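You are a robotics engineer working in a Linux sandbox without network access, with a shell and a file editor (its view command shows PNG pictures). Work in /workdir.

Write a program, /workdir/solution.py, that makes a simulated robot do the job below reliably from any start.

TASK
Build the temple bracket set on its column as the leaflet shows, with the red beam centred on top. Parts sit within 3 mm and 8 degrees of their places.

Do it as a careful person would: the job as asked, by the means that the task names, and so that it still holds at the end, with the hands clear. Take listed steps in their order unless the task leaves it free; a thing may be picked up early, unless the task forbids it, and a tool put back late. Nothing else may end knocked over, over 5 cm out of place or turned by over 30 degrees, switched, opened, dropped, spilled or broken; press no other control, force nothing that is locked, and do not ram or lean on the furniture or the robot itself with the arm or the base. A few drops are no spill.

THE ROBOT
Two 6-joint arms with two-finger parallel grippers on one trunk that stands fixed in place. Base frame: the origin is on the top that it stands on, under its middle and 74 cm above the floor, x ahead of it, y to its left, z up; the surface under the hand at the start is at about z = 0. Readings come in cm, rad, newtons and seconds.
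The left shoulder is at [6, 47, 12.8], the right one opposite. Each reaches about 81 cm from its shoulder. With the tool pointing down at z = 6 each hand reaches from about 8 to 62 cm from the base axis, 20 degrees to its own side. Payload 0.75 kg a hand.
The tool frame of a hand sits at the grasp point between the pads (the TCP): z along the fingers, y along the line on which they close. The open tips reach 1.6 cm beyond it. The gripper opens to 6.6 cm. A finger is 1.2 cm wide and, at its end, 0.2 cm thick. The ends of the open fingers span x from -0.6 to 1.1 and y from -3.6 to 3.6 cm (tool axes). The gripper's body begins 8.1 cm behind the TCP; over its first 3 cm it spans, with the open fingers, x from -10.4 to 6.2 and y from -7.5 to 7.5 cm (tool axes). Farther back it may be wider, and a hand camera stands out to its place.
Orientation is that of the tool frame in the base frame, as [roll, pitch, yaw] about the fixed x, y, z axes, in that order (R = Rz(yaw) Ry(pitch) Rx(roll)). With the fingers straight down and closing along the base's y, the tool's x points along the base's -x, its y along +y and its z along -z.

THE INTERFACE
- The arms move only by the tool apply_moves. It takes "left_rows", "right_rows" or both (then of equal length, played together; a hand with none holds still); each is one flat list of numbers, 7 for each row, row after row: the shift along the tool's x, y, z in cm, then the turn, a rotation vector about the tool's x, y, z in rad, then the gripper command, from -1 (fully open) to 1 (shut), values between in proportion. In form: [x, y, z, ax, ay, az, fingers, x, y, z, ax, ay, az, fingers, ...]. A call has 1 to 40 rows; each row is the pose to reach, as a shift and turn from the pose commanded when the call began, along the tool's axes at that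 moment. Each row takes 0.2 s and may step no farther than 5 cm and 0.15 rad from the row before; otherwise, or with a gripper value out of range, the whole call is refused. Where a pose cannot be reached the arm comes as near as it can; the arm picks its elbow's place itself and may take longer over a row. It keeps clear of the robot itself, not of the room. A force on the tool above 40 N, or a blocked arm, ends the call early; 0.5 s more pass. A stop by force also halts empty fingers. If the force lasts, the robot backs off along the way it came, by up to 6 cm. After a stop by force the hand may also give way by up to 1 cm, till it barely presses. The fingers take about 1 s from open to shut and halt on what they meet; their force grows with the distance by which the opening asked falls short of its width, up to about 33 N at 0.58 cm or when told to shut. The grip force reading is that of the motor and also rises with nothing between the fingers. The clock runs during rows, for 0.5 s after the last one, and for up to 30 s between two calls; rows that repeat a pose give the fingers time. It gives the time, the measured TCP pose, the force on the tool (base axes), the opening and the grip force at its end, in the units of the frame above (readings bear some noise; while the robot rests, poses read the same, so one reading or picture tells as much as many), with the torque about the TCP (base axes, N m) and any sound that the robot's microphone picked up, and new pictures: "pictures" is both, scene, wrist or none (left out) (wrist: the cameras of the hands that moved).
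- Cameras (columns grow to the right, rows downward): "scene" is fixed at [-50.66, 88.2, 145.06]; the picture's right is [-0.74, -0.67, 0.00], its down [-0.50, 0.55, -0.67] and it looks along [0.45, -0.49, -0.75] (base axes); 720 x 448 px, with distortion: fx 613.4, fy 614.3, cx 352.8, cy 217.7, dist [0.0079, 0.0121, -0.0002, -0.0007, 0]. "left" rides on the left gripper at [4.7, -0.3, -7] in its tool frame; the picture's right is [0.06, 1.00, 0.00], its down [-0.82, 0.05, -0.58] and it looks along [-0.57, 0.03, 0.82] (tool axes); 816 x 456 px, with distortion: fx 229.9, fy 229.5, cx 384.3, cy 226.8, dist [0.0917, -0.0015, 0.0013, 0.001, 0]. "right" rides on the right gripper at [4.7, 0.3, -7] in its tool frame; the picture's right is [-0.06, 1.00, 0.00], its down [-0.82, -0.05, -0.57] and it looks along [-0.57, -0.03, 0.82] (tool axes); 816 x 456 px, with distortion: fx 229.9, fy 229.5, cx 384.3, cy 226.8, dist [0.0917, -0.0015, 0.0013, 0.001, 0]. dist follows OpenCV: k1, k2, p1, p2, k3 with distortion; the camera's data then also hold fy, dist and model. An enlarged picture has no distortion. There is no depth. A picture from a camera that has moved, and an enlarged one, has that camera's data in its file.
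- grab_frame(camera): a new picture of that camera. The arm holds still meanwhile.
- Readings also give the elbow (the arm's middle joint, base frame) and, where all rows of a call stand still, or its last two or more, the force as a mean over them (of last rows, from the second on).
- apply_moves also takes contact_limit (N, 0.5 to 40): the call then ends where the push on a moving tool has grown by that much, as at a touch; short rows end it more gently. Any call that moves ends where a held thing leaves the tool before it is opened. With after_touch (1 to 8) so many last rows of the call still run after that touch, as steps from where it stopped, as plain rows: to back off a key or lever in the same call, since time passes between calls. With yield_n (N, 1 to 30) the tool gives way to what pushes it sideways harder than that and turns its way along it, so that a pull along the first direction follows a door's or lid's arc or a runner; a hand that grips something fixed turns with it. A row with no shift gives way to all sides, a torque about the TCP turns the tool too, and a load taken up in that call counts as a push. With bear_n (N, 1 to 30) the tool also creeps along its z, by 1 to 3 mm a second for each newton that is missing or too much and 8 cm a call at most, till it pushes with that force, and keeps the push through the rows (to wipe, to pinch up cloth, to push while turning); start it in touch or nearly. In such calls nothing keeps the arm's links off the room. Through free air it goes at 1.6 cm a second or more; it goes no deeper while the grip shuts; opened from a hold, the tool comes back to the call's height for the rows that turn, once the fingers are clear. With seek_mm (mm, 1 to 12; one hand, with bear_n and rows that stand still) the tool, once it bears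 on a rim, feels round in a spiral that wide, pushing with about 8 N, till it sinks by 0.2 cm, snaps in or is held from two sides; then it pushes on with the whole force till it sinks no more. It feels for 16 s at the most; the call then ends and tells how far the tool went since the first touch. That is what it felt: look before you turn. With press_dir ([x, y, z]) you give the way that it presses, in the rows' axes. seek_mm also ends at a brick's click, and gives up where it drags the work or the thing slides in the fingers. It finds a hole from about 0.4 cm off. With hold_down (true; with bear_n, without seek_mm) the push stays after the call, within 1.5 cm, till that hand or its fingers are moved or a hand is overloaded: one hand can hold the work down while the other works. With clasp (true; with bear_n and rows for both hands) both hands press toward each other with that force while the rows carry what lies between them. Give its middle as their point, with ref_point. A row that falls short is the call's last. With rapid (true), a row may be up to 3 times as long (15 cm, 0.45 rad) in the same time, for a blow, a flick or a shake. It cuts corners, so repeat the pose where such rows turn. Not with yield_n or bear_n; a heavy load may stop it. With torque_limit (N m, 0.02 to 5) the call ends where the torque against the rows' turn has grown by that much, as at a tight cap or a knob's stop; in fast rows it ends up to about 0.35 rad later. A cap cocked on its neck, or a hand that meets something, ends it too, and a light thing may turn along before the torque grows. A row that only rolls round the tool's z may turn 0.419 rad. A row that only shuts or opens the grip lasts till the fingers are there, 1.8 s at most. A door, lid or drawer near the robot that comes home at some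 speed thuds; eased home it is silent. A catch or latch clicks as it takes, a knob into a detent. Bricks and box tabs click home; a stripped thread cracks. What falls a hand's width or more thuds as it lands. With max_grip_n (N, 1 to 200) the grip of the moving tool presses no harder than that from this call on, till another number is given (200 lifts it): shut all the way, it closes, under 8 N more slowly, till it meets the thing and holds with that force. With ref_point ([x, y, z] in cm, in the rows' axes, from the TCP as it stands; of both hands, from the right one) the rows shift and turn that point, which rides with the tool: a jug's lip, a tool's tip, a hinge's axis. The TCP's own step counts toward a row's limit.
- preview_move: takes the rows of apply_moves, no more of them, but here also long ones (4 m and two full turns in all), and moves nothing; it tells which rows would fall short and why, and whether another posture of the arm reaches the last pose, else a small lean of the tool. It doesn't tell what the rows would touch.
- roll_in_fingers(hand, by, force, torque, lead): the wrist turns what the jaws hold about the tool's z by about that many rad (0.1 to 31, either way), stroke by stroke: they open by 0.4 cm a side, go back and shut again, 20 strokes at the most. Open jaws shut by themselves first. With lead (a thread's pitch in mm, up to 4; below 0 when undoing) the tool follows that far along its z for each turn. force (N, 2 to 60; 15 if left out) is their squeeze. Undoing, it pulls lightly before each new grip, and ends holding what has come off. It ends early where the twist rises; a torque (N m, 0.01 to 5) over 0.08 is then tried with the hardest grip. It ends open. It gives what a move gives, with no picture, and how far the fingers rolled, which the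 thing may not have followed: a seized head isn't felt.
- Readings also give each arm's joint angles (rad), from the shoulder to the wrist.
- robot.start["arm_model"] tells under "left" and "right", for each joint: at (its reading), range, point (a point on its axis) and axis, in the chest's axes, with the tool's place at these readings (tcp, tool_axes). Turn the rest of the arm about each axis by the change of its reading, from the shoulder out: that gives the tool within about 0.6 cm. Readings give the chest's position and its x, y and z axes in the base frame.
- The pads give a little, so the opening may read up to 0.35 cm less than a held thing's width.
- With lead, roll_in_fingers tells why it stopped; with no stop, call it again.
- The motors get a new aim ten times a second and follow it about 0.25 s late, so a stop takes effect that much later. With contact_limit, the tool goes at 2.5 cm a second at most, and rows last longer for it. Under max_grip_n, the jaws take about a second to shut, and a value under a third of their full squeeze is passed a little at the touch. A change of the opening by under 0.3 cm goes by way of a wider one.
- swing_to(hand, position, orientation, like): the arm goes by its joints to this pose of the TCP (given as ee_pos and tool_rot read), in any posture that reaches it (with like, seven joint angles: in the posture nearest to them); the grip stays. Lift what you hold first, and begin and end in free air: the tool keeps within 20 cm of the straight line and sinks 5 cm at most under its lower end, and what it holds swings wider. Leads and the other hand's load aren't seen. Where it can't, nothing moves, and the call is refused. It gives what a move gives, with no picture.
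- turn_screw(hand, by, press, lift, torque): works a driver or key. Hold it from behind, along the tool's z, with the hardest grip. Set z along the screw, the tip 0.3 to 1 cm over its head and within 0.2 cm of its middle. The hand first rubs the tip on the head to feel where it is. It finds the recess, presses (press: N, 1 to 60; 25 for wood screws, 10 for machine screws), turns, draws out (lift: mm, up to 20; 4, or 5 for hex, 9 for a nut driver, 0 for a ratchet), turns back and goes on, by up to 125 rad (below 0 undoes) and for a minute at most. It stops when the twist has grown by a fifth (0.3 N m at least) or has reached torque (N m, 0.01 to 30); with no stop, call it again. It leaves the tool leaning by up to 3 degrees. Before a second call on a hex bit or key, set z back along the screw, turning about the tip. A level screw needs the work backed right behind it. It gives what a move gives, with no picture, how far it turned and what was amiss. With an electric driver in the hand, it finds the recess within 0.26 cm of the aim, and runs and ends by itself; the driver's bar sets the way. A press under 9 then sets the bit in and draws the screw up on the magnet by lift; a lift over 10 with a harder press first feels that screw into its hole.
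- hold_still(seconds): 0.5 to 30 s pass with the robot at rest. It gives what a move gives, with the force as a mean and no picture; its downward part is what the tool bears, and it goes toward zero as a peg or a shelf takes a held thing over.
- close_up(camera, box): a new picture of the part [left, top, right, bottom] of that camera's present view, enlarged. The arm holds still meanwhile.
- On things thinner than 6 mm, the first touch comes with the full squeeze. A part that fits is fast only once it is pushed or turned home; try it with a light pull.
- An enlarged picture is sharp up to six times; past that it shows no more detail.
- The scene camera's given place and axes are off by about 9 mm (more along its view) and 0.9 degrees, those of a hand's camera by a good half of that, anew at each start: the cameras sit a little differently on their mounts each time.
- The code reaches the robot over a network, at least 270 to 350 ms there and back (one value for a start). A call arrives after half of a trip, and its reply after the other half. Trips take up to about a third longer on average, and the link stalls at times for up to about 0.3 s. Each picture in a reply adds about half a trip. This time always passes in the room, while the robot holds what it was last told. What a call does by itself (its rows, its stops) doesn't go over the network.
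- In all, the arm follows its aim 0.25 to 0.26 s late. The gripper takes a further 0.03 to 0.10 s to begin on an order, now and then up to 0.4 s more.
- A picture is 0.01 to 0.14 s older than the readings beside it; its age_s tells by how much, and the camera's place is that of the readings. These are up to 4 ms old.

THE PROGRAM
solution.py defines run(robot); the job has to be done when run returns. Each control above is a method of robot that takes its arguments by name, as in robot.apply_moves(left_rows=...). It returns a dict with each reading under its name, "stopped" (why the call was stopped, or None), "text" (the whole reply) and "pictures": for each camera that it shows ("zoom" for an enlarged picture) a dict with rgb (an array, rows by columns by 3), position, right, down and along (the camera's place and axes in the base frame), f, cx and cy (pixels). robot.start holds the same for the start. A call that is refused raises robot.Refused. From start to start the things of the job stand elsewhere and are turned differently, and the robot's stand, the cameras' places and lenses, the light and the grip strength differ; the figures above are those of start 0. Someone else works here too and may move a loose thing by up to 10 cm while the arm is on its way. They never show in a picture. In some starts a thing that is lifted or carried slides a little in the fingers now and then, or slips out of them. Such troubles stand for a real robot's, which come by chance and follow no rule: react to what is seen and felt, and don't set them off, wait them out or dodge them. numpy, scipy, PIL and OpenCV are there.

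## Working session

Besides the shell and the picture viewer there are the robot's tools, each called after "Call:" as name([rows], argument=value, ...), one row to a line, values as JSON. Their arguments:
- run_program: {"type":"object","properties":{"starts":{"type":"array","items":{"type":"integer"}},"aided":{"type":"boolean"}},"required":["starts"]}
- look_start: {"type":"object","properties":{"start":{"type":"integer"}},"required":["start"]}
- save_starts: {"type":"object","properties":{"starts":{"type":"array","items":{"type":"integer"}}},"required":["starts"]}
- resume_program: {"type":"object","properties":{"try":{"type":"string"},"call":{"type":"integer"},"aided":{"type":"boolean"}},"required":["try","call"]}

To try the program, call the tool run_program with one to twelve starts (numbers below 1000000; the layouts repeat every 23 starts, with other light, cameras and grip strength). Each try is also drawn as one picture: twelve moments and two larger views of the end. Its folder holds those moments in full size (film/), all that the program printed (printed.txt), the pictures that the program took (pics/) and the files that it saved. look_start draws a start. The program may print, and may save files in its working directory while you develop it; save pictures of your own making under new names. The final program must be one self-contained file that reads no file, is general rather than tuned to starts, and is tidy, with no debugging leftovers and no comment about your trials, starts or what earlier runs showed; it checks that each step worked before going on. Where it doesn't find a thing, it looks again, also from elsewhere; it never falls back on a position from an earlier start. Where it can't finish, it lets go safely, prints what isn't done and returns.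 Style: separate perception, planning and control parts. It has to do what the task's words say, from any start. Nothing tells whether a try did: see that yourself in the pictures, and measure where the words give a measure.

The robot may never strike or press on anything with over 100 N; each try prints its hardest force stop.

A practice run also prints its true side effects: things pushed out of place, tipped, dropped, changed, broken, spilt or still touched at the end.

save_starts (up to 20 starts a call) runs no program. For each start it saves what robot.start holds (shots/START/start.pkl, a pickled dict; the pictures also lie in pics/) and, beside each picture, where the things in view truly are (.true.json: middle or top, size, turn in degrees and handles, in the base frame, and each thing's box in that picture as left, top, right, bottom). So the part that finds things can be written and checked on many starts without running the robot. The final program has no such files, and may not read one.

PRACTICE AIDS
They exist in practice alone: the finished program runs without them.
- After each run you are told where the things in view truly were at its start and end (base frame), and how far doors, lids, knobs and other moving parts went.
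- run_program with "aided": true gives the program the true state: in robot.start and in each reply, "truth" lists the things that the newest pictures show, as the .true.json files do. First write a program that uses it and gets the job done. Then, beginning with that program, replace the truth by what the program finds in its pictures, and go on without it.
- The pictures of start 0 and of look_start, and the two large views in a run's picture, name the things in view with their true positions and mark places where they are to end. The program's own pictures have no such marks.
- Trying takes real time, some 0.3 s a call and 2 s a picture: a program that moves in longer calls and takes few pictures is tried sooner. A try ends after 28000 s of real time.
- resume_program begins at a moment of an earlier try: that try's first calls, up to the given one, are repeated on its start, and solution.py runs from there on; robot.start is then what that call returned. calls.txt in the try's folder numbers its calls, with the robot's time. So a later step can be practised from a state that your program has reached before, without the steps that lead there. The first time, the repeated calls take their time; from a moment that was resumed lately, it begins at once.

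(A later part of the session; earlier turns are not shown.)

```bash
cd /workdir; cat src/g_plan.py
```

```text
# ======================================================================
# Planning: clearance and paths
# ======================================================================

TABLE = Body(block((-50, 150), (-200, 200), (-20, 0)))
MAST = Body(Shape([Solid(round_taper([(5.5, 0), (5, 6)])), Solid(round_taper([(3.5, 6), (3.5, 100)]))]))
BASE_SHAPE = Shape([Solid(round_taper([(10.5, 0), (10.5, 1.5)])), Solid(round_taper([(7, 0), (7, 8), (5.5, 16)]))])
BERTH_SHAPE = Shape([Solid(round_taper([(13, 0), (13, 5)])), Solid(round_taper([(10.5, 6), (5.5, 15)]))])
BASES = [Body(BASE_SHAPE, pose(SHOULDER[side] * (1, 1, 0))) for side in SIDES]
BERTHS = [Body(BERTH_SHAPE, base.pose) for base in BASES]  # within these the robot may refuse to go
HAND_SHAPE = Shape([Solid(cuboid(*box)) for box in HAND_BOXES])
LINK_SHAPE = block((-3.2, 3.2), (-4.2, 4.2), (-2, 33))


def grid(box, spacing):
    return cuboid(*(np.linspace(low, high, int((high - low) / spacing) + 2) for low, high in box))


HAND_POINTS = np.array([point for box in HAND_BOXES for point in grid(box, 3.2)])


def finger_points(opening):
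    sections = [(1.6, -0.3, 0.8, 0.2), (0.7, -0.55, 0.9, 0.55), (-0.2, -0.87, 1.07, 0.97),
                (-1.5, -1.4, 1.4, 1.55), (-3, -2.1, 2.1, 2.1), (-5, -2.9, 2.9, 2.3)]
    return np.array([(x, side * (opening / 2 + y), z) for z, back, front, outer in sections
                     for x in (back, front) for y in (0, outer) for side in (-1, 1)])


def link_bodies(side, joints):
    """The upper arm and the forearm."""
    waist = rot_z(joints[0])
    return [Body(LINK_SHAPE, pose(SHOULDER[side], waist @ rot_y(joints[1] + BEND))),
            Body(LINK_SHAPE, pose(links(side, [joints])[0][0], waist @ rot_y(joints[1] + joints[2])))]


def carry_all(frames, points):
    frames = np.asarray(frames)
    return points @ frames[:, :3, :3].transpose(0, 2, 1) + frames[:, None, :3, 3]


def clearance(points, obstacles, limit=4.0):
    flat = points.reshape(-1, 3)
    result = np.full(len(flat), limit)
    extent = cuboid(*((axis.min(), axis.max()) for axis in flat.T))
    for body in obstacles:
        into_body = inverse(body.pose)
        corners = carry(into_body, extent)
        if (corners.min(0) < body.shape.high + limit).all() and (corners.max(0) > body.shape.low - limit).all():
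            result = np.minimum(result, body.shape.distance(carry(into_body, flat), limit))
    return result.reshape(points.shape[:-1])


def arm_clearance(arm, joints, points, obstacles):
    """For rows of joint angles: the clearance of points on the tool, then of the forearm and the upper arm."""
    elbows, wrists, tools = links(arm.side, joints)
    tools[:, :3, 3] += arm.error[:3]
    tools[:, :3, :3] = rot(arm.error[3:]) @ tools[:, :3, :3]
    spots = carry_all(tools, points)
    upper = (elbows - SHOULDER[arm.side])[:, None] / UPPER_ARM
    from_shoulder = spots - SHOULDER[arm.side]
    beside = from_shoulder - upper * np.clip((from_shoulder * upper).sum(-1, keepdims=True), 0, UPPER_ARM)
    forearm = elbows[:, None] + np.linspace(0, 1, 7)[:, None] * (wrists - elbows)[:, None]
    bends = SHOULDER[arm.side] + Rotation.from_euler("ZY", np.asarray(joints)[:, :2]).apply(UPPER_ARM * UP)
    return np.c_[np.minimum(clearance(spots, obstacles), length(beside) - 2.5),
                 clearance(forearm, obstacles, 8.0).min(1) - 4, clearance(bends, obstacles, 10.0) - 6]


def densify(path, step):
    """Joint angles along a path, no more than the step apart."""
    return np.concatenate([path[:1]] + [np.linspace(start, end, int(np.abs(end - start).max() / step) + 2)[1:]
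                                        for start, end in zip(path, path[1:])])


def detour(side, start, goal, share, boldness):
    """A random posture above the way from start to goal."""
    shares = np.clip(share + RANDOM.normal(0, 0.5 * boldness * RANDOM.random(), 6), -0.2, 1.2)
    joints = start + shares * (goal - start)
    tool = shifted(tool_at(side, joints), [*RANDOM.normal(0, 4 * boldness, 2), RANDOM.uniform(0, 22)])
    outward = rot_z(joints[0])[:, 0]
    for _ in range(30):
        tool = shifted(tool, -outward * (stretch(side, tool) > 57.5))
    return np.clip(np.r_[joints_for(side, tool)[:5], joints[5]], LOWEST, HIGHEST)


def find_path(arm, goal, obstacles):
    """Joint angles that lead to the goal well clear of everything, or None."""
    start, points = arm.joints, arm.outline_points()
    marks = np.r_[points, [-HAND * UP] * 2]  # the wrist stands for the two links
    ends = carry_all(links(arm.side, [start, goal])[2], marks)
    end_gaps = arm_clearance(arm, [start, goal], points, obstacles)

    def shortfall(joints):
        spots = carry_all(links(arm.side, joints)[2], marks)
        needed = np.minimum(0.75 * end_gaps, end_gaps - 0.2)[:, None] + 0.12 * length(spots - ends[:, None])
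        return (np.minimum(needed.min(0), 3.5) - arm_clearance(arm, joints, points, obstacles)).max()

    def effort(path):
        return length(np.diff(path, axis=0) * (1.6, 1.6, 1.2, 1, 1, 0.8)).sum()

    least, best = 1.5, None
    for boldness in np.linspace(0.2, 2.4, 12):
        paths = [np.array([start, detour(arm.side, start, goal, 0.1, boldness),
                           detour(arm.side, start, goal, 0.9, boldness), goal]) for _ in range(24)]
        for path in sorted([np.array([start, goal])] + paths, key=effort):
            lack = shortfall(densify(path, 0.3))
            if lack < least:
                lack = shortfall(densify(path, 0.05))
            if lack <= 0:
                return path
            if lack < least:
                least, best = lack, path
    return best


# ======================================================================
# Planning: grasps, seats and places to pass a part on
# ======================================================================

PAD = np.array([0.25, 0, 1.0])  # the middle of the pads' grip, in the tool's frame
HOPELESS = 100.0


@dataclass(eq=False)
class Grasp:
    tool: np.ndarray  # in the part's frame
    width: float
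    cost: float
    builds: bool  # whether the camera sees enough of the joint to build with it


def grasps_of(kind):
    """Grips are (turn of the hand, place along the part, height, width, cost, fit for building)."""
    if kind is SMALL_BLOCK:
        grips = [(0, 0, 1.6, 3.1, 0, True), (np.pi / 2, 0, 1.0, 3.1, 4, True)]
    elif kind is LARGE_BLOCK:
        grips = [(0, 0, 1.6, 5.7, 0, True), (np.pi / 2, 0, 1.6, 5.7, 0, True)]
    else:
        building = {SHORT_REDDISH: [(2.1, 2.15, 0.3), (4.0, 1.7, 0)], SHORT_BLACK: [(2.1, 2.15, 0), (4.0, 1.7, 0.3)],
                    LONG_REDDISH: [(2.3, 1.6, 0)], LONG_BLACK: [(2.5, 1.7, 0), (3.4, 1.8, 0.3)],
                    BEAM: [(2.8, 1.2, 0)]}[kind]
        grips = [(0, along, height, 1.8, cost, True) for along, height, cost in building]
        grips += [(0, along, 1.3 if kind is BEAM else 1.6, 1.8, (along / 4) ** 2, False)
                  for along in (-6.5, -4, -2.2, 4.5, 6.5) if abs(along) < kind.shape.high[0] - 2.4]
    best_lean = {LARGE_BLOCK: -0.45, SMALL_BLOCK: -0.1}.get(kind, 0)  # lets the camera see under a block
    return [Grasp(upright(0, 0, 0, turn + flip) @ pose((along, 0, height), rot_y(lean) @ DOWN) @ pose(-PAD),
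                  width, cost + ((lean - best_lean) / 0.4) ** 2, builds)
            for turn, along, height, width, cost, builds in grips
            for flip in (0, np.pi) for lean in np.radians(np.arange(-50, 51, 10))]


def righting_grasps_of(kind):
    """Grips on a part that has fallen over. A block is taken with the hand leaning toward its top,
    so that leaning the other way rights it. A long part is taken by its top and its underside."""
    if kind.material == WOOD:
        height, width = 1.6 if kind is LARGE_BLOCK else 1.15, 2 * kind.shape.high[1]
        return [Grasp(upright(0, 0, height, turn) @ pose(rotation=rot_y(lean) @ DOWN) @ pose(-PAD),
                      width, 15 * abs(lean), False)
                for turn in np.arange(4) * np.pi / 2 for lean in np.radians(np.arange(-175, 181, 5))]
    width = min(kind.shape.high[2], ARM_HEIGHT)
    return [Grasp(upright(0, 0, width / 2, flip) @ pose((along, 0, 0), rot_x(roll) @ rot_y(lean) @ DOWN)
                  @ pose(-PAD - (0, 0, 0.1)), width, (lean / 0.4) ** 2, False)
            for flip in (0, np.pi) for along in (-2.8, 2.8) for roll in (-np.pi / 2, np.pi / 2)
            for lean in np.radians(np.arange(-40, 41, 10))]


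GRASPS = {kind: grasps_of(kind) for kind in KINDS if kind is not COLUMN}
RIGHTING_GRASPS = {kind: righting_grasps_of(kind) for kind in GRASPS}


def grasps_at(kind, frame):
    return (RIGHTING_GRASPS if fallen(frame) else GRASPS)[kind]


def way_out(tool, rise):
    """The poses through which a hand leaves a part: up along the pads' faces, then back."""
    upward = UP - tool[2, 1] * tool[:3, 1]
    raised = shifted(tool, rise * upward)
    return raised, shifted(raised @ pose((0, 0, -5)), upward)


def pose_costs(arm, tools, openings, obstacles, rise):
    """How awkward each tool pose is, with the way out of it."""
    costs = np.full(len(tools), HOPELESS)
    error = arm.error
    readings = [moved(tool, -error) for tool in tools]
    spans = np.array([stretch(arm.side, shifted(reading, rise * UP)) for reading in readings])
    possible = (spans < 59.6) & (np.array(tools)[:, 2, 2] < -0.5)
    for opening in set(openings):
        chosen = np.flatnonzero(possible & (np.array(openings) == opening))
        if not chosen.size:
            continue
        joints = np.array([joints_for(arm.side, reading) for index in chosen
                           for reading in (readings[index], *way_out(readings[index], rise))])
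        room = np.minimum(joints - LOWEST, HIGHEST - joints).reshape(len(chosen), -1).min(1)
        points = np.r_[finger_points(opening), HAND_POINTS]
        doubt = np.minimum(0.1 + 0.075 * np.r_[length(points - (0, 0, 1.6)), HAND, HAND], 1)
        gap = (arm_clearance(arm, joints, points, obstacles) / doubt).reshape(len(chosen), -1).min(1)
        berth = clearance(carry_all(readings, points)[chosen], BERTHS).min(1)
        costs[chosen] = (4 * ramp(spans[chosen], 56, 59.6) ** 2 + 5 * ramp(room, 0.15, 0) ** 2
                         + 12 * ramp(gap, 3, 0) ** 3 + 12 * ramp(berth, 1, -2)
                         + HOPELESS * ((room < 0) | (gap < 0) | (berth < -2)))
    return costs


def pick_options(arm, kind, frame, obstacles, rolls=(0,)):
    """For each grasp: the cost of taking the part with it, and the tool's pose for that.

    Beside a wall the hand may come in rolled; the part then rights itself between the pads.
    """
    grasps = grasps_at(kind, frame)
    tools = [frame @ grasp.tool @ pose(PAD, rot_x(roll)) @ pose(-PAD) for roll in rolls for grasp in grasps]
    openings = [min(grasp.width + 1.2, FULL_OPENING) for grasp in grasps] * len(rolls)
    costs = pose_costs(arm, tools, openings, obstacles, 2.5).reshape(len(rolls), -1)
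    costs += 14 * np.abs(rolls)[:, None] + [grasp.cost for grasp in grasps]
    return costs.min(0), [tools[roll * len(grasps) + index] for index, roll in enumerate(costs.argmin(0))]


def place_costs(arm, kind, frame, grasps, obstacles, rise):
    """Costs of setting a part down, for each of the alike poses and each grasp."""
    tools = [target @ grasp.tool for target in alike_poses(kind, frame) for grasp in grasps]
    openings = [grasp.width + 0.6 for grasp in grasps] * (len(tools) // len(grasps))
    return pose_costs(arm, tools, openings, obstacles, rise).reshape(-1, len(grasps))


def seat_of(step, built):
    """Where a step's part fits the parts built so far as they really sit."""
    def implied(number):
        return built[number].pose @ inverse(STEPS[number].place) @ step.place

    nominal = implied(0)
    offset = offset_from(implied(step.base), nominal)
    if step.kind is SMALL_BLOCK:
        return moved(nominal, np.r_[nominal[:3, :3] @ offset[:3], 0, 0, offset[5]])
    if step.across:
        along = np.array([(inverse(step.place) @ STEPS[number].place)[0, 3] for number in step.across])
        aside = np.array([offset_from(built[number].pose, nominal)[1] for number in step.across])
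        offset[1] = aside.mean()
        offset[5] = (along @ aside + offset[5]) / (along @ along + 1)
    if step.along:
        offset[0] = np.mean([offset_from(built[number].pose, nominal)[0] for number in step.along])
    return nominal @ upright(*offset[:3], offset[5] - np.clip(offset[5], -0.003, 0.003))


@dataclass
class Move:
    """A part is taken by an arm. If there is a spot, it is to be set down there."""
    cost: float
    arm: object
    part: Part
    grasp: Grasp
    tool: np.ndarray  # in the part's frame, as the hand comes in
    spot: np.ndarray = None
    uses: int = 0  # how often the hand has tried to go on with this grip


class Planner:
    """Chooses how a part gets to its seat, given what stands where."""

    def __init__(self, arms, fixed, parts, step, seat):
        self.arms, self.fixed, self.parts, self.kind = arms, fixed, parts, step.kind
        self.centre = (seat @ inverse(step.place))[:2, 3]
        grasps = GRASPS[self.kind]
        unfit = np.array([HOPELESS * (not grasp.builds) for grasp in grasps])
        self.building = {arm: place_costs(arm, self.kind, seat, grasps, fixed, step.entry + 2).min(0) + unfit
                         for arm in arms}

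    def around(self, part):
        return self.fixed + [other for other in self.parts if other is not part]

    def plan(self, parts, whim):
        """The best move for any one of the parts. The whim stirs the costs, to try other ways."""
        parts = [part for part in parts if fallen(part.pose)] or parts
        takings = {}
        for part, arm in itertools.product(parts, self.arms):
            costs, tools = pick_options(arm, self.kind, part.pose, self.around(part))
            if 4 < costs.min() < 1.3 * HOPELESS:
                costs, tools = pick_options(arm, self.kind, part.pose, self.around(part), (0, -0.17, 0.17, -0.34, 0.34))
            costs += 10 * ramp(length(part.pose[:2, 3] - self.centre), 10, 22) * (len(parts) > 1)  # first those in the way
            takings[part, arm] = costs + whim * RANDOM.random(len(costs)), tools
        best = min((self.cheapest(part, arm, *taking, self.further(arm, part.pose))
                    for (part, arm), taking in takings.items()), key=lambda move: move.cost)
        floor = min(costs.min() for costs, _ in takings.values()) + min(map(min, self.building.values()))
        if best.cost < floor + 6:
            return best
        part = min(takings, key=lambda key: takings[key][0].min())[0]
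        for relay in self.relays(part, {arm: takings[part, arm] for arm in self.arms}, whim):
            best = min(best, relay, key=lambda move: move.cost)
            if best.cost < floor + 4:
                break
        return best

    def cheapest(self, part, arm, costs, tools, further, spot=None):
        index = np.argmin(costs + further)
        while costs[index] < HOPELESS and arm.refuses(tools[index]):
            costs[index] += HOPELESS
            index = np.argmin(costs + further)
        return Move((costs + further)[index], arm, part, grasps_at(self.kind, part.pose)[index],
                    inverse(part.pose) @ tools[index], spot)

    def further(self, arm, frame):
        return 0 if fallen(frame) else self.building[arm]

    def onward(self, spot, around):
        """The cost of going on with a part that has been set down at a spot."""
        return min((pick_options(arm, self.kind, spot, around)[0] + self.further(arm, spot)).min() for arm in self.arms)

    def relays(self, part, takings, whim):
        """Moves to free spots from which the part can be built in."""
        around = self.around(part)
        givers = [arm for arm, (costs, _) in takings.items() if costs.min() < HOPELESS]
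        for crowding, spot in self.free_spots(around, givers) if givers else []:
            onward = self.onward(spot, around)
            for arm in givers if onward < HOPELESS else []:
                setting = place_costs(arm, self.kind, spot, GRASPS[self.kind], around, 4).min(0)
                yield self.cheapest(part, arm, *takings[arm],
                                    setting + onward + crowding + 3 + whim * RANDOM.random(), spot)

    def spot_for_held(self, arm):
        """Where the part in a hand is best set down, as nearly upright as the hand can lean."""
        hanging = DOWN @ arm.held.local[:3, :3]
        axis = np.cross(hanging[:, 2], UP)
        tilt = np.arctan2(length(axis), hanging[2, 2])
        righting = min(tilt, 0.7) if self.kind.material == WOOD else tilt * (not arm.holds_sideways())
        rest = resting(self.kind.shape, rot(axis * righting / (length(axis) + 1e-9)) @ hanging)
        around, options = self.around(arm.held), []
        for crowding, stand in self.free_spots(around, [arm]):
            for spot in (stand @ rest, stand @ upright(0, 0, 0, np.pi) @ rest):
                options.append((crowding + place_costs(arm, self.kind, spot, [arm.grasp()], around, 4).min(), spot))
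        cost, spot = min(sorted(options, key=lambda option: option[0])[:16],
                         key=lambda option: option[0] + 0.5 * min(self.onward(option[1], around), HOPELESS))
        return spot if cost < HOPELESS else None

    def handover(self, giver):
        """A pose in the air for a part held sideways, and the move by which the other hand takes it there."""
        part, taker = giver.held, next(arm for arm in self.arms if arm is not giver)
        frames = [upright(*RANDOM.uniform((12, -12, 7, 0), (46, 12, 30, 2 * np.pi)))
                  @ pose(rotation=rot_x(RANDOM.choice((-1, 1)) * RANDOM.uniform(0.7, 0.87))) for _ in range(1200)]
        frames = [frame for frame in frames if frame[:2, 2] @ SHOULDER[taker.side][:2] > 22]
        tools = [frame @ inverse(part.local) for frame in frames]
        costs = pose_costs(giver, tools, [FULL_OPENING] * len(tools), self.around(part), 3)
        costs += 0.1 * np.array(frames)[:, 2, 3]
        costs += HOPELESS * (clearance(carry_all(tools, giver.outline_points()), self.around(part)).min(1) < 3)
        grasps = [grasp for grasp in GRASPS[self.kind] if not grasp.builds]
        options = []
        for index in np.argsort(costs)[:25]:
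            hand = [Body(body.shape, tools[index] @ inverse(giver.tool.pose) @ body.pose)
                    for body in (giver.tool, *giver.fingers)]
            taking = pose_costs(taker, [frames[index] @ grasp.tool for grasp in grasps], [4.0] * len(grasps),
                                self.around(part) + hand, 3) + [grasp.cost for grasp in grasps]
            grasp = grasps[taking.argmin()]
            options.append((frames[index], Move(costs[index] + taking.min(), taker, part, grasp, grasp.tool)))
        return min(options, key=lambda option: option[1].cost)

    def free_spots(self, around, givers, count=30):
        """Varied poses on the table, with room around them and near to a giver and a builder."""
        shape = self.kind.shape
        spots = np.array([upright(x, y, 0, yaw) for x in np.arange(8, 54, 2.5) for y in np.arange(-45, 25, 2.5)
                          for yaw in np.arange(0, self.kind.period - 0.01, np.pi / 12)])
        footprint = np.array(grid([*zip(shape.low[:2], shape.high[:2]), (1.5, 1.5)], 2.5))[::2]
        gaps = clearance(carry_all(spots, footprint), [body for body in around if body is not TABLE]).min(1)
        crowding = 4 * ramp(gaps, 4, 1) ** 2 + HOPELESS * (gaps < 1.2)

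        def strain(arm):
            away = spots[:, :2, 3] - SHOULDER[arm.side][:2]
            lengthwise = np.abs((away * spots[:, :2, 0]).sum(1)) / length(away)
            return (np.maximum(length(away) - 47 - 6 * lengthwise, 0) / 5) ** 2 + 4 * ramp(length(away), 32, 18)

        rank = (crowding + np.min([strain(arm) for arm in givers], axis=0)
                + np.min([strain(arm) + self.building[arm].min() for arm in self.arms], axis=0))
        order = np.argsort(rank + RANDOM.random(len(rank)))[:count]
        return [(crowding[index], spots[index]) for index in order if rank[index] < HOPELESS]
```

```bash
cd /workdir; cat devlayer.py; cat lg.py pre.sh crop.py dev.py ed.py mk.sh
```

```text
# ---------------- dev layer (never in the final program) ----------------
import pickle, time, traceback, io, os
_L=open('log.txt','w');_S={'t':0,'n':0,'fits':[],'calls':0,'pics':[],'B':None}
def _log(*a): _L.write('%6.1f c%d '%(_S['t'],_S['calls'])+' '.join(map(str,a))+'\n');_L.flush()
def _v(v): return '['+' '.join('%.2f'%x for x in v[:3])+'|'+' '.join('%.1f'%np.degrees(x) for x in v[3:])+']'
def _nm(b): return ''.join(w[0] for w in b.kind.name.split()) if hasattr(b,'kind') else 'x'
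_SH={id(o):(n,) for n,o in list(globals().items()) if isinstance(o,(Shape,Kind)) or (isinstance(o,type) and o.__module__==Body.__module__)}
_SH.update({id(k.shape):('KINDS',i) for i,k in enumerate(KINDS)});_SH.update({id(v):('FINGERS',k) for k,v in FINGERS.items()})
class _P(pickle.Pickler):
    def persistent_id(s,o):
        if id(o) in _SH: return _SH[id(o)]
        if isinstance(o,np.ndarray) and o.size>100000: return ('rgb',)
        if isinstance(o,_Robot): return ('robot',)
def _dump(o):
    b=io.BytesIO();_P(b).dump(o);return b.getvalue()
class _Robot:
    def __init__(s,r): s.r=r;s.start=r.start;s.Refused=r.Refused
    def __getattr__(s,n):
        def f(**k):
            r=getattr(s.r,n)(**k);_S['calls']+=1;_S['t']=r.get('t',_S['t'])
            if r.get('stopped') or 'ound' in r['text']: _log('REPLY',r.get('stopped'),[l for l in r['text'].split('\n') if 'ound' in l])
            if r.get('truth'): _S['truth']=r['truth']
            return r
        return f
def _wrap(owner,name,after=None,before=None):
    f=owner[name] if isinstance(owner,dict) else getattr(owner,name)
    def g(*a,**k):
        if before: before(*a,**k)
        r=f(*a,**k)
        if after: after(r,*a,**k)
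        return r
    owner.__setitem__(name,g) if isinstance(owner,dict) else setattr(owner,name,g)
def _pic(r,robot,name,*a): r.number=_S['n'];r.name=name;_S['n']+=1
_wrap(globals(),'enlarged',_pic)
def _bf0(*a,**k): _S['pre']=_dump((a,k));_S['t0']=time.process_time()
def _bf1(r,*a,**k):
    _log(' fit%d'%len(_S['fits']),'p',*[p.number for p in a[0]],' '.join('%s %d:%.2f'%(_nm(b),m.samples,m.border) for b,m in r.items() if m.samples or b is a[1][-1]),'%.1fs'%(time.process_time()-_S['t0']))
    _S['fits'].append((_S['pre'],_dump((a,k))))
_wrap(globals(),'best_fit',_bf1,_bf0)
def _fp(r,*a,**k):
    _log(' find%d'%len(_S['pics']),'p',a[0].number,'; '.join('%s %.2f (%.1f %.1f %.0f t%.0f)'%(_nm(p),s,*p.pose[:2,3],np.degrees(yaw_of(p.pose)),np.degrees(tilt_of(p.pose))) for p in distinct(r,.55) for s in [r[p]]));_S['pics'].append(_dump((a,k,r)))
_wrap(globals(),'find_parts',_fp)
def _ss(r,s,arm,part,*a,**k):
    st=STEPS[min(len(s.built),len(STEPS)-1)];seat=seat_of(st,s.built)
    o=min((offset_from(part.pose,f) for f in alike_poses(part.kind,seat)),key=lambda o:abs(o[5]))
    _log('   off',_v(o),'err',_v(arm.error),*(('slip',_v(difference(part.local,part.expected))) if arm.held else ()))
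_wrap(Bench,'sight_structure',_ss)
_wrap(Bench,'sight',lambda r,s,arm,part:_log('   sight',r,'tool',_v(offset_from(arm.tool.pose,part.pose@_S['move'].tool)),'err',_v(arm.error)))
_wrap(Bench,'measure_room',lambda r,s:_log('room',[b.pose[:2,3].round(1).tolist() for b in s.room[:3]],len(s.room)))
def _tk(s,m):
    _S['move']=m;g=m.grasp.tool
    _log('TAKE',m.arm.side,_nm(m.part),m.part.pose[:3,3].round(1),'cost %.1f lean %.0f roll %.0f at'%(m.cost,np.degrees(np.arcsin(g[2,0])),np.degrees(length(difference(m.tool,g)[3:]))),carry(g,PAD).round(1),'spot',None if m.spot is None else m.spot[:2,3])
_wrap(Builder,'take',lambda r,s,m:_log('  opening',m.arm.opening),_tk)
_wrap(Builder,'insert',None,lambda s,arm,step,*a:_log('INSERT',STEPS.index(step),arm.side))
_wrap(Builder,'set_down',None,lambda s,arm,*a:_log('SETDOWN',arm.side))
_wrap(Builder,'inspect',lambda r,s,arm,step:_log('INSPECT',STEPS.index(step),True,_v(offset_from(s.bench.built[-1].pose,s.bench.built[0].pose@step.place))))
_wrap(Joining,'line_up',None,lambda s,l,p:_log('LINEUP %.2f'%l,p))
_wrap(Builder,'hand_over',None,lambda s,arm,*a:_log('HANDOVER',arm.side))
_wrap(Arm,'anchor',None,lambda s,r:_log('ANCHOR',[l for l in r['text'].split('\n') if 'of reach' in l]))
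_wrap(Builder,'advance',None,lambda s,*a:_S.setdefault('states',{}).__setitem__(_S['calls'],_dump(s)))
def _ls(s,before,way,gain):
    _S.setdefault('moves',[]).append(dict(c=_S['calls'],side=s.side,before=before,after=s.joints,cmd=joints_for(s.side,s.command),way=way,lead=s.lead(s.joints,way),slack=s.slack.copy(),nudge=gain<.5))
_wrap(Arm,'learn_slack',None,_ls)
_wrap(Arm,'confirm',lambda r,s:_S.setdefault('seen',[]).append(dict(c=_S['calls'],side=s.side,joints=s.joints,err=s.error,held=bool(s.held))))
_wrap(Setback,'__init__',None,lambda s,*a:_log('SETBACK',*a))
_run=run
def run(robot):
    try: _run(_Robot(robot))
    except Exception: _log(traceback.format_exc());print(traceback.format_exc()[-900:])
    finally:
        _log('END cpu %.0f'%time.process_time());pickle.dump({k:_S.get(k) for k in('fits','pics','states','moves','seen')},open('dev.pkl','wb'))
"""lg.py run from_regex n [flags: m=matches s=slip e=err t=take details]"""
import sys,re,glob
d=glob.glob('/workdir/runs/'+sys.argv[1])[0];F=sys.argv[4] if len(sys.argv)>4 else '';n=int(sys.argv[3]);on=0;fit=''
for l in open(d+'/log.txt'):
    on=on or re.search(sys.argv[2],l)
    if not on: continue
    w=l.split()
    if len(w)>2 and re.match(r'fit\d',w[2]): fit='#'+w[2][3:]+(' '+' '.join(w[5:-1]) if 'm' in F else '');continue
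    l=' '.join(w[1:])
    if 't' not in F and re.search(r'sight|find\d|opening',l): continue
    if ' off ' in l or ' sight ' in l:
        l=l.split(' ',1)[1].replace('off ','')+' '+fit
        if 'e' not in F: l=re.sub(r'err \[.*?\] ','',l)
        if 's' not in F: l=re.sub(r'slip \[.*?\] ','',l)
    print(re.sub(r'(?<![\d])0\.','.',l)[:230]);n-=1
    if n<=0: break
#!/bin/bash
# pre.sh run pattern nbefore nafter flags : log lines round the first match
python3 lg.py $1 . 100000 $5 2>/dev/null | grep -m1 -B$3 -A$4 -E "$2"
"""crop.py run cols width items(fit numbers; suffix h = hand only, s = side only, r = raw): crops about the structure's top"""
from dev import *
R=Run(sys.argv[1]);ims=[]
for x in sys.argv[4:]:
    a,k=R.fit(int(x.rstrip('hsr')))
    for p in a[0]:
        sc=p.name=='scene'
        if ('h' in x and sc) or ('s' in x and not sc): continue
        im=draw(p,[] if 'r' in x else a[1],a[3] if len(a)>3 else (),spacing=7);h,w=im.shape[:2]
        if sc:
            c=p.project(carry(a[1][0].pose,[0,0,14])).astype(int);x0,y0=max(c[0]-200,0),max(c[1]-140,0);im=im[y0:y0+280,x0:x0+400].copy()
        else: im=im[:int(h*.75),int(w*.2):int(w*.8)].copy()
        cv2.putText(im,x,(4,22),0,.7,(0,255,255),2);ims.append(im)
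mont(ims,'v/a.png',int(sys.argv[2]),int(sys.argv[3]) or None)
"""dev helpers: loads the production sources"""
import glob,json,pickle,time,sys,os
for _f in sorted(glob.glob('/workdir/src/*.py')): exec(compile(open(_f).read(),_f,'exec'))
from mont import mont
from plot_layouts import load
np.set_printoptions(precision=2,suppress=True,linewidth=170)
NAMES={'stone-footed column':COLUMN,'large bearing block':LARGE_BLOCK,'small bearing block':SMALL_BLOCK,'short reddish arm':SHORT_REDDISH,'short black arm':SHORT_BLACK,'long reddish arm':LONG_REDDISH,'long black arm':LONG_BLACK,'eave beam':BEAM}
def true_parts(s): return [Part(NAMES[t['name']],upright(*t['centre'][:2],0,np.radians(t['yaw']))) for t in load(s%23) if t['name'] in NAMES]
def campose(p): return pose(p['position'],Rotation.from_matrix(np.array([p['right'],p['down'],p['along']]).T).as_matrix())
def loaddata(f):
    d=json.load(open(f[:-3]+'json'));d['rgb']=cv2.imread(f)[...,::-1];return d
def loadpic(f):
    d=loaddata(f);return Picture(d,Body(None,campose(d)))
def draw(pic,bodies,covers=(),k=1,spacing=4,gamma=.75):
    im=np.ascontiguousarray((255*(pic.rgb[...,::-1]/255.)**gamma).astype(np.uint8))
    im=cv2.resize(im,None,fx=k,fy=k,interpolation=cv2.INTER_CUBIC)
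    if bodies:
        o=Outline(pic,bodies,spacing,covers);off,w=o.candidates(5);ok=(w*(abs(off)<1.5)).max(1)>.15
        for p,c,g in zip((o.pixels+.5)*k-.5,o.contrast,ok): cv2.circle(im,(int(p[0]*16),int(p[1]*16)),13,((0,255,0) if c else (255,160,0)) if g else ((255,0,255) if c else (200,0,0)),-1,cv2.LINE_AA,4)
    return im
import io
class _U(pickle.Unpickler):
    def persistent_load(s,p):
        if p[0] in('rgb','robot'): return None
        o=globals()[p[0]]
        return o if len(p)==1 else (o[p[1]].shape if p[0]=='KINDS' else o[p[1]])
    def find_class(s,m,n): return globals()[n] if n in globals() and not m.startswith(('numpy','scipy','builtins')) else super().find_class(m,n)
class Run:
    def __init__(s,name):
        s.dir=glob.glob(f'/workdir/runs/{name}')[0];s.D=pickle.load(open(s.dir+'/dev.pkl','rb'))
        s.files=sorted(glob.glob(s.dir+'/pics/*zoom.png'),key=lambda f:int(os.path.basename(f).split('_')[0]))
    def fill(s,p): p.rgb=cv2.imread(s.files[p.number])[...,::-1].astype(np.float32);return p
    def fit(s,i,post=1):
        a,k=_U(io.BytesIO(s.D['fits'][i][post])).load();[s.fill(p) for p in a[0]];return a,k
    def find(s,i):
        a,k,r=_U(io.BytesIO(s.D['pics'][i])).load();s.fill(a[0]);return a,k,r
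    def state(s,c): return _U(io.BytesIO(s.D['states'][c])).load()
class Refused(Exception): pass
import glob
def rep(f,a,b,n=1):
    f=glob.glob(f'/workdir/src/{f}_*.py')[0] if len(f)==1 else f
    s=open(f).read();assert s.count(a)>=1,('missing',f,a[:60]);assert n!=1 or s.count(a)==1,('many',f,a[:60]);open(f,'w').write(s.replace(a,b))
def sec(f,a,z,b):
    """replace from a up to (not including) z; z=None: to the end"""
    f=glob.glob(f'/workdir/src/{f}_*.py')[0] if len(f)==1 else f
    s=open(f).read();assert s.count(a)==1,('start',s.count(a),a[:60]);i=s.index(a);j=len(s) if z is None else s.index(z,i+1);open(f,'w').write(s[:i]+b+s[j:])
#!/bin/bash
cd /workdir; cat src/*.py > solution.py; if [ "$1" != final ]; then cat devlayer.py $1 >> solution.py; fi; python3 -c "import solution" && wc -l solution.py
```

```bash
cd /workdir; grep -E "TAKE|SETBACK|INSERT|INSPECT|SETDOWN|HANDOVER|ANCHOR|END" runs/017_start0/log.txt | cut -c1-150; python3 lg.py 017_start0 "INSERT 12" 40 e
```

```text
  64.9 c28 TAKE left lb [42.   7.9  0. ] cost 0.3 lean -30 roll 0 at [0.  0.  1.6] spot None
  73.1 c31 SETBACK the large block is not where it was
  73.1 c31 TAKE left lb [47.6  5.3  0. ] cost 0.3 lean -30 roll 0 at [0.  0.  1.6] spot None
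  91.8 c40 INSERT 1 left
 114.4 c63 INSPECT 1 True [-0.03 -0.01 0.00|-0.0 -0.0 0.2]
 114.4 c63 TAKE left sra [42.  20.2  0. ] cost 3.7 lean 30 roll 0 at [-4.   0.   1.7] spot None
 129.6 c72 INSERT 2 left
 162.9 c104 INSPECT 2 True [-0.11 -0.03 -0.00|0.0 0.0 0.2]
 162.9 c104 TAKE left sba [16.8 25.  -0. ] cost 2.1 lean 20 roll 0 at [-4.   0.   1.7] spot None
 180.1 c114 INSERT 3 left
 224.8 c158 INSPECT 3 True [-0.00 0.02 0.00|0.0 -0.0 0.4]
 224.8 c158 TAKE right sb [ 15.2 -15.8  -0. ] cost 6.3 lean 0 roll 0 at [0.  0.  1.6] spot None
 247.8 c169 INSERT 4 right
 268.9 c186 INSPECT 4 True [-0.00 0.16 0.03|0.0 -0.0 -0.1]
 268.9 c186 TAKE left sb [48.8 -1.3 -0. ] cost 8.8 lean -30 roll 0 at [0.  0.  1.6] spot None
 289.8 c197 INSERT 5 left
 313.3 c220 INSPECT 5 True [-0.03 0.04 -0.02|0.0 -0.0 0.6]
 313.3 c220 TAKE right sb [ 43.  -25.3   0. ] cost 9.0 lean -10 roll 0 at [0.  0.  1.6] spot None
 334.4 c232 INSERT 6 right
 350.0 c245 SETBACK the small block and its seat do not show clearly
 368.4 c248 INSERT 6 right
 384.4 c263 INSPECT 6 True [-0.16 -0.03 -0.02|-0.0 -0.0 -0.7]
 384.4 c263 TAKE right sb [ 44.3 -40.8  -0. ] cost 10.0 lean -10 roll 0 at [0.  0.  1.6] spot None
 401.6 c273 INSERT 7 right
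 424.0 c290 INSPECT 7 True [-0.10 0.01 0.02|-0.0 -0.0 0.2]
 424.0 c290 TAKE left lra [47.5 24.9 -0. ] cost 3.3 lean 0 roll 0 at [-2.3  0.   1.6] spot [13.   2.5]
 447.0 c301 SETDOWN left
 459.9 c308 TAKE right lra [13.2  2.5  0. ] cost 0.3 lean 0 roll 0 at [-2.3  0.   1.6] spot None
 479.9 c319 INSERT 8 right
 507.9 c348 INSPECT 8 True [-0.01 0.05 -0.00|-0.0 -0.0 0.0]
 507.9 c348 TAKE left lba [34.  24.4 -0. ] cost 2.0 lean 30 roll 0 at [-2.5  0.   1.7] spot None
 527.5 c359 INSERT 9 left
 623.6 c439 INSPECT 9 True [0.10 0.02 -0.00|0.0 0.0 0.5]
 623.6 c439 TAKE right sb [ 13.5 -21.4  -0. ] cost 10.0 lean -10 roll 0 at [0.  0.  1.6] spot None
 647.3 c450 INSERT 10 right
 675.3 c473 INSPECT 10 True [0.00 0.16 -0.01|0.0 0.0 0.7]
 675.3 c473 TAKE right sb [ 36.9 -31.5  -0. ] cost 10.0 lean -10 roll 0 at [0.  0.  1.6] spot None
 694.1 c484 INSERT 11 right
 710.0 c497 INSPECT 11 True [-0.09 0.12 0.02|0.0 0.0 0.4]
 710.0 c497 TAKE right sb [ 23.3 -40.   -0. ] cost 1.0 lean 10 roll 0 at [0.  0.  1.6] spot None
 726.6 c507 INSERT 12 right
 763.3 c536 SETBACK the small block does not show on the structure
 813.9 c562 SETBACK a small block is not to be seen
 857.0 c588 SETBACK a small block is not to be seen
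 899.6 c614 SETBACK a small block is not to be seen
 942.0 c640 SETBACK a small block is not to be seen
 986.2 c666 SETBACK a small block is not to be seen
 988.7 c671 TAKE left sb [27.2 41.4  1.6] cost 18.5 lean -45 roll 0 at [0.  0.  1.2] spot None
 998.1 c673 SETBACK the small block is not where it was
1045.1 c699 SETBACK a small block is not to be seen
1047.4 c704 TAKE left sb [26.8 40.4  1.1] cost 19.7 lean -20 roll 19 at [0.  0.  1.2] spot None
1056.8 c706 SETBACK the small block is not where it was
1104.1 c732 SETBACK a small block is not to be seen
1106.6 c733 END cpu 218
c507 INSERT 12 right
[-.16 -.11 3.58|.4 .4 .1] err [.42 .65 -.46|-1.1 2.1 -2.9] #416
[-.10 .19 1.68|-.1 .2 -.3] err [.33 .63 -.37|-.8 1.9 -2.6] #418
c511 LINEUP .60 (0, 0)
[-.10 .10 .91|.5 -.2 -.3] err [.31 .62 -.54|-1.0 1.7 -2.5] #420
[-.32 .00 .81|.7 -1.7 .1] err [.56 .60 -.36|-.5 2.9 -2.6] #424
[-.00 -.03 .89|.7 -1.8 -.0] err [.55 .54 -.37|-.8 2.6 -2.3] #428
[-.06 .06 .35|1.4 -2.3 .1] err [.55 .59 -.35|-.7 2.5 -2.4] #432
[.34 .06 .43|1.4 -1.4 .0] err [.30 .64 -.27|-.7 1.5 -2.1] #436
c521 LINEUP .60 (0, 0)
[-.33 .01 .48|1.1 -1.6 .1] err [.57 .56 -.36|-.7 2.4 -2.5] #440
[.08 -.07 .93|.2 -2.3 .0] err [.53 .54 -.41|-.6 2.5 -2.6] #444
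[.04 .04 .99|.4 -2.0 .1] err [.53 .53 -.43|-.7 2.6 -2.5] #446
[.00 -.01 .63|.8 -2.2 .1] err [.54 .55 -.42|-.6 2.5 -2.2] #448
[-.01 .04 .19|1.7 -2.1 -.2] err [.55 .51 -.42|-1.1 2.4 -2.6] #452
[.00 -.01 -.02|.4 -.2 3.2] err [.58 .22 -.50|.1 2.4 -4.2] #459
c536 SETBACK the small block does not show on the structure
c562 SETBACK a small block is not to be seen
c588 SETBACK a small block is not to be seen
c614 SETBACK a small block is not to be seen
c640 SETBACK a small block is not to be seen
c666 SETBACK a small block is not to be seen
c671 TAKE left sb [27.2 41.4 1.6] cost 18.5 lean -45 roll 0 at [. . 1.2] spot None
c673 SETBACK the small block is not where it was
c699 SETBACK a small block is not to be seen
c704 TAKE left sb [26.8 40.4 1.1] cost 19.7 lean -20 roll 19 at [. . 1.2] spot None
c706 SETBACK the small block is not where it was
c732 SETBACK a small block is not to be seen
c733 END cpu 218
```

```bash
cd /workdir; export OMP_NUM_THREADS=1 OPENBLAS_NUM_THREADS=1; python3 crop.py 017_start0 3 560 420h 424h 428h 436h 446h 452h 459h; python3 lg.py 017_start0 "INSERT 12" 16 ems | cut -c1-250
```

```text
c507 INSERT 12 right
[-.16 -.11 3.58|.4 .4 .1] err [.42 .65 -.46|-1.1 2.1 -2.9] slip [.02 -.03 -.02|.6 .3 .2] #416 c 37:.73 lb 13:.47 sba 2:1.00 sb 3:1.00 lra 48:.94 lba 7:1.00 sb 20:1.00 sb 83:.97
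[-.10 .19 1.68|-.1 .2 -.3] err [.33 .63 -.37|-.8 1.9 -2.6] slip [.01 -.03 -.02|.7 -.1 .2] #418 c 32:.70 lb 20:.77 sba 5:1.00 lra 58:.92 lba 6:1.00 sb 82:.95
c511 LINEUP .60 (0, 0)
[-.10 .10 .91|.5 -.2 -.3] err [.31 .62 -.54|-1.0 1.7 -2.5] slip [.00 -.03 -.01|.8 -.2 .3] #420 c 28:.75 lb 24:.78 sba 5:1.00 lra 56:.88 lba 3:1.00 sb 82:.94
[-.32 .00 .81|.7 -1.7 .1] err [.56 .60 -.36|-.5 2.9 -2.6] slip [.00 -.02 -.01|.4 -.2 .2] #424 c 38:.65 lb 24:.79 sba 6:1.00 lra 65:.98 lba 3:1.00 sb 82:.93
[-.00 -.03 .89|.7 -1.8 -.0] err [.55 .54 -.37|-.8 2.6 -2.3] slip [.01 -.02 -.01|.4 .0 .3] #428 c 45:.66 lb 19:.61 sba 5:.80 lra 59:.97 lba 5:.80 sb 81:.89
[-.06 .06 .35|1.4 -2.3 .1] err [.55 .59 -.35|-.7 2.5 -2.4] slip [.00 -.02 -.01|.4 -.0 .3] #432 c 42:.59 lb 23:.74 sba 4:1.00 lra 56:.82 lba 3:1.00 sb 80:.90
[.34 .06 .43|1.4 -1.4 .0] err [.30 .64 -.27|-.7 1.5 -2.1] slip [.01 -.02 -.01|.5 .1 .2] #436 c 45:.60 lb 24:.74 sba 5:.80 lra 62:1.00 lba 2:1.00 sb 79:.88
c521 LINEUP .60 (0, 0)
[-.33 .01 .48|1.1 -1.6 .1] err [.57 .56 -.36|-.7 2.4 -2.5] slip [-.00 -.02 -.01|.4 -.1 .2] #440 c 39:.69 lb 23:.65 sba 5:1.00 lra 54:.96 lba 1:1.00 sb 81:.92
[.08 -.07 .93|.2 -2.3 .0] err [.53 .54 -.41|-.6 2.5 -2.6] slip [-.00 -.02 -.01|.5 -.1 .3] #444 c 39:.55 lb 19:.65 sba 4:1.00 lra 60:.96 lba 5:1.00 sb 82:.93
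[.04 .04 .99|.4 -2.0 .1] err [.53 .53 -.43|-.7 2.6 -2.5] slip [.01 -.02 -.01|.5 .1 .2] #446 c 37:.63 lb 19:.76 sba 5:1.00 lra 61:.99 lba 5:1.00 sb 1:1.00 sb 80:.90
[.00 -.01 .63|.8 -2.2 .1] err [.54 .55 -.42|-.6 2.5 -2.2] slip [.01 -.02 -.01|.4 -.1 .1] #448 c 47:.61 lb 20:.80 sba 5:.80 lra 60:.99 lba 4:1.00 sb 80:.90
[-.01 .04 .19|1.7 -2.1 -.2] err [.55 .51 -.42|-1.1 2.4 -2.6] slip [.00 -.02 -.01|.3 -.0 .2] #452 c 44:.60 lb 25:.71 sba 4:1.00 sb 1:1.00 lra 57:.78 lba 1:1.00 sb 80:.94
[.00 -.01 -.02|.4 -.2 3.2] err [.58 .22 -.50|.1 2.4 -4.2] #459 259 c 197:.87 lb 65:.67 sra 26:.96 sba 60:.84 sb 57:.74 sb 59:.70 sb 52:.93 sb 50:.56 lra 134:.68 lba 131:.92 sb 87:.85 sb 46:.98 sb 108:.04
```

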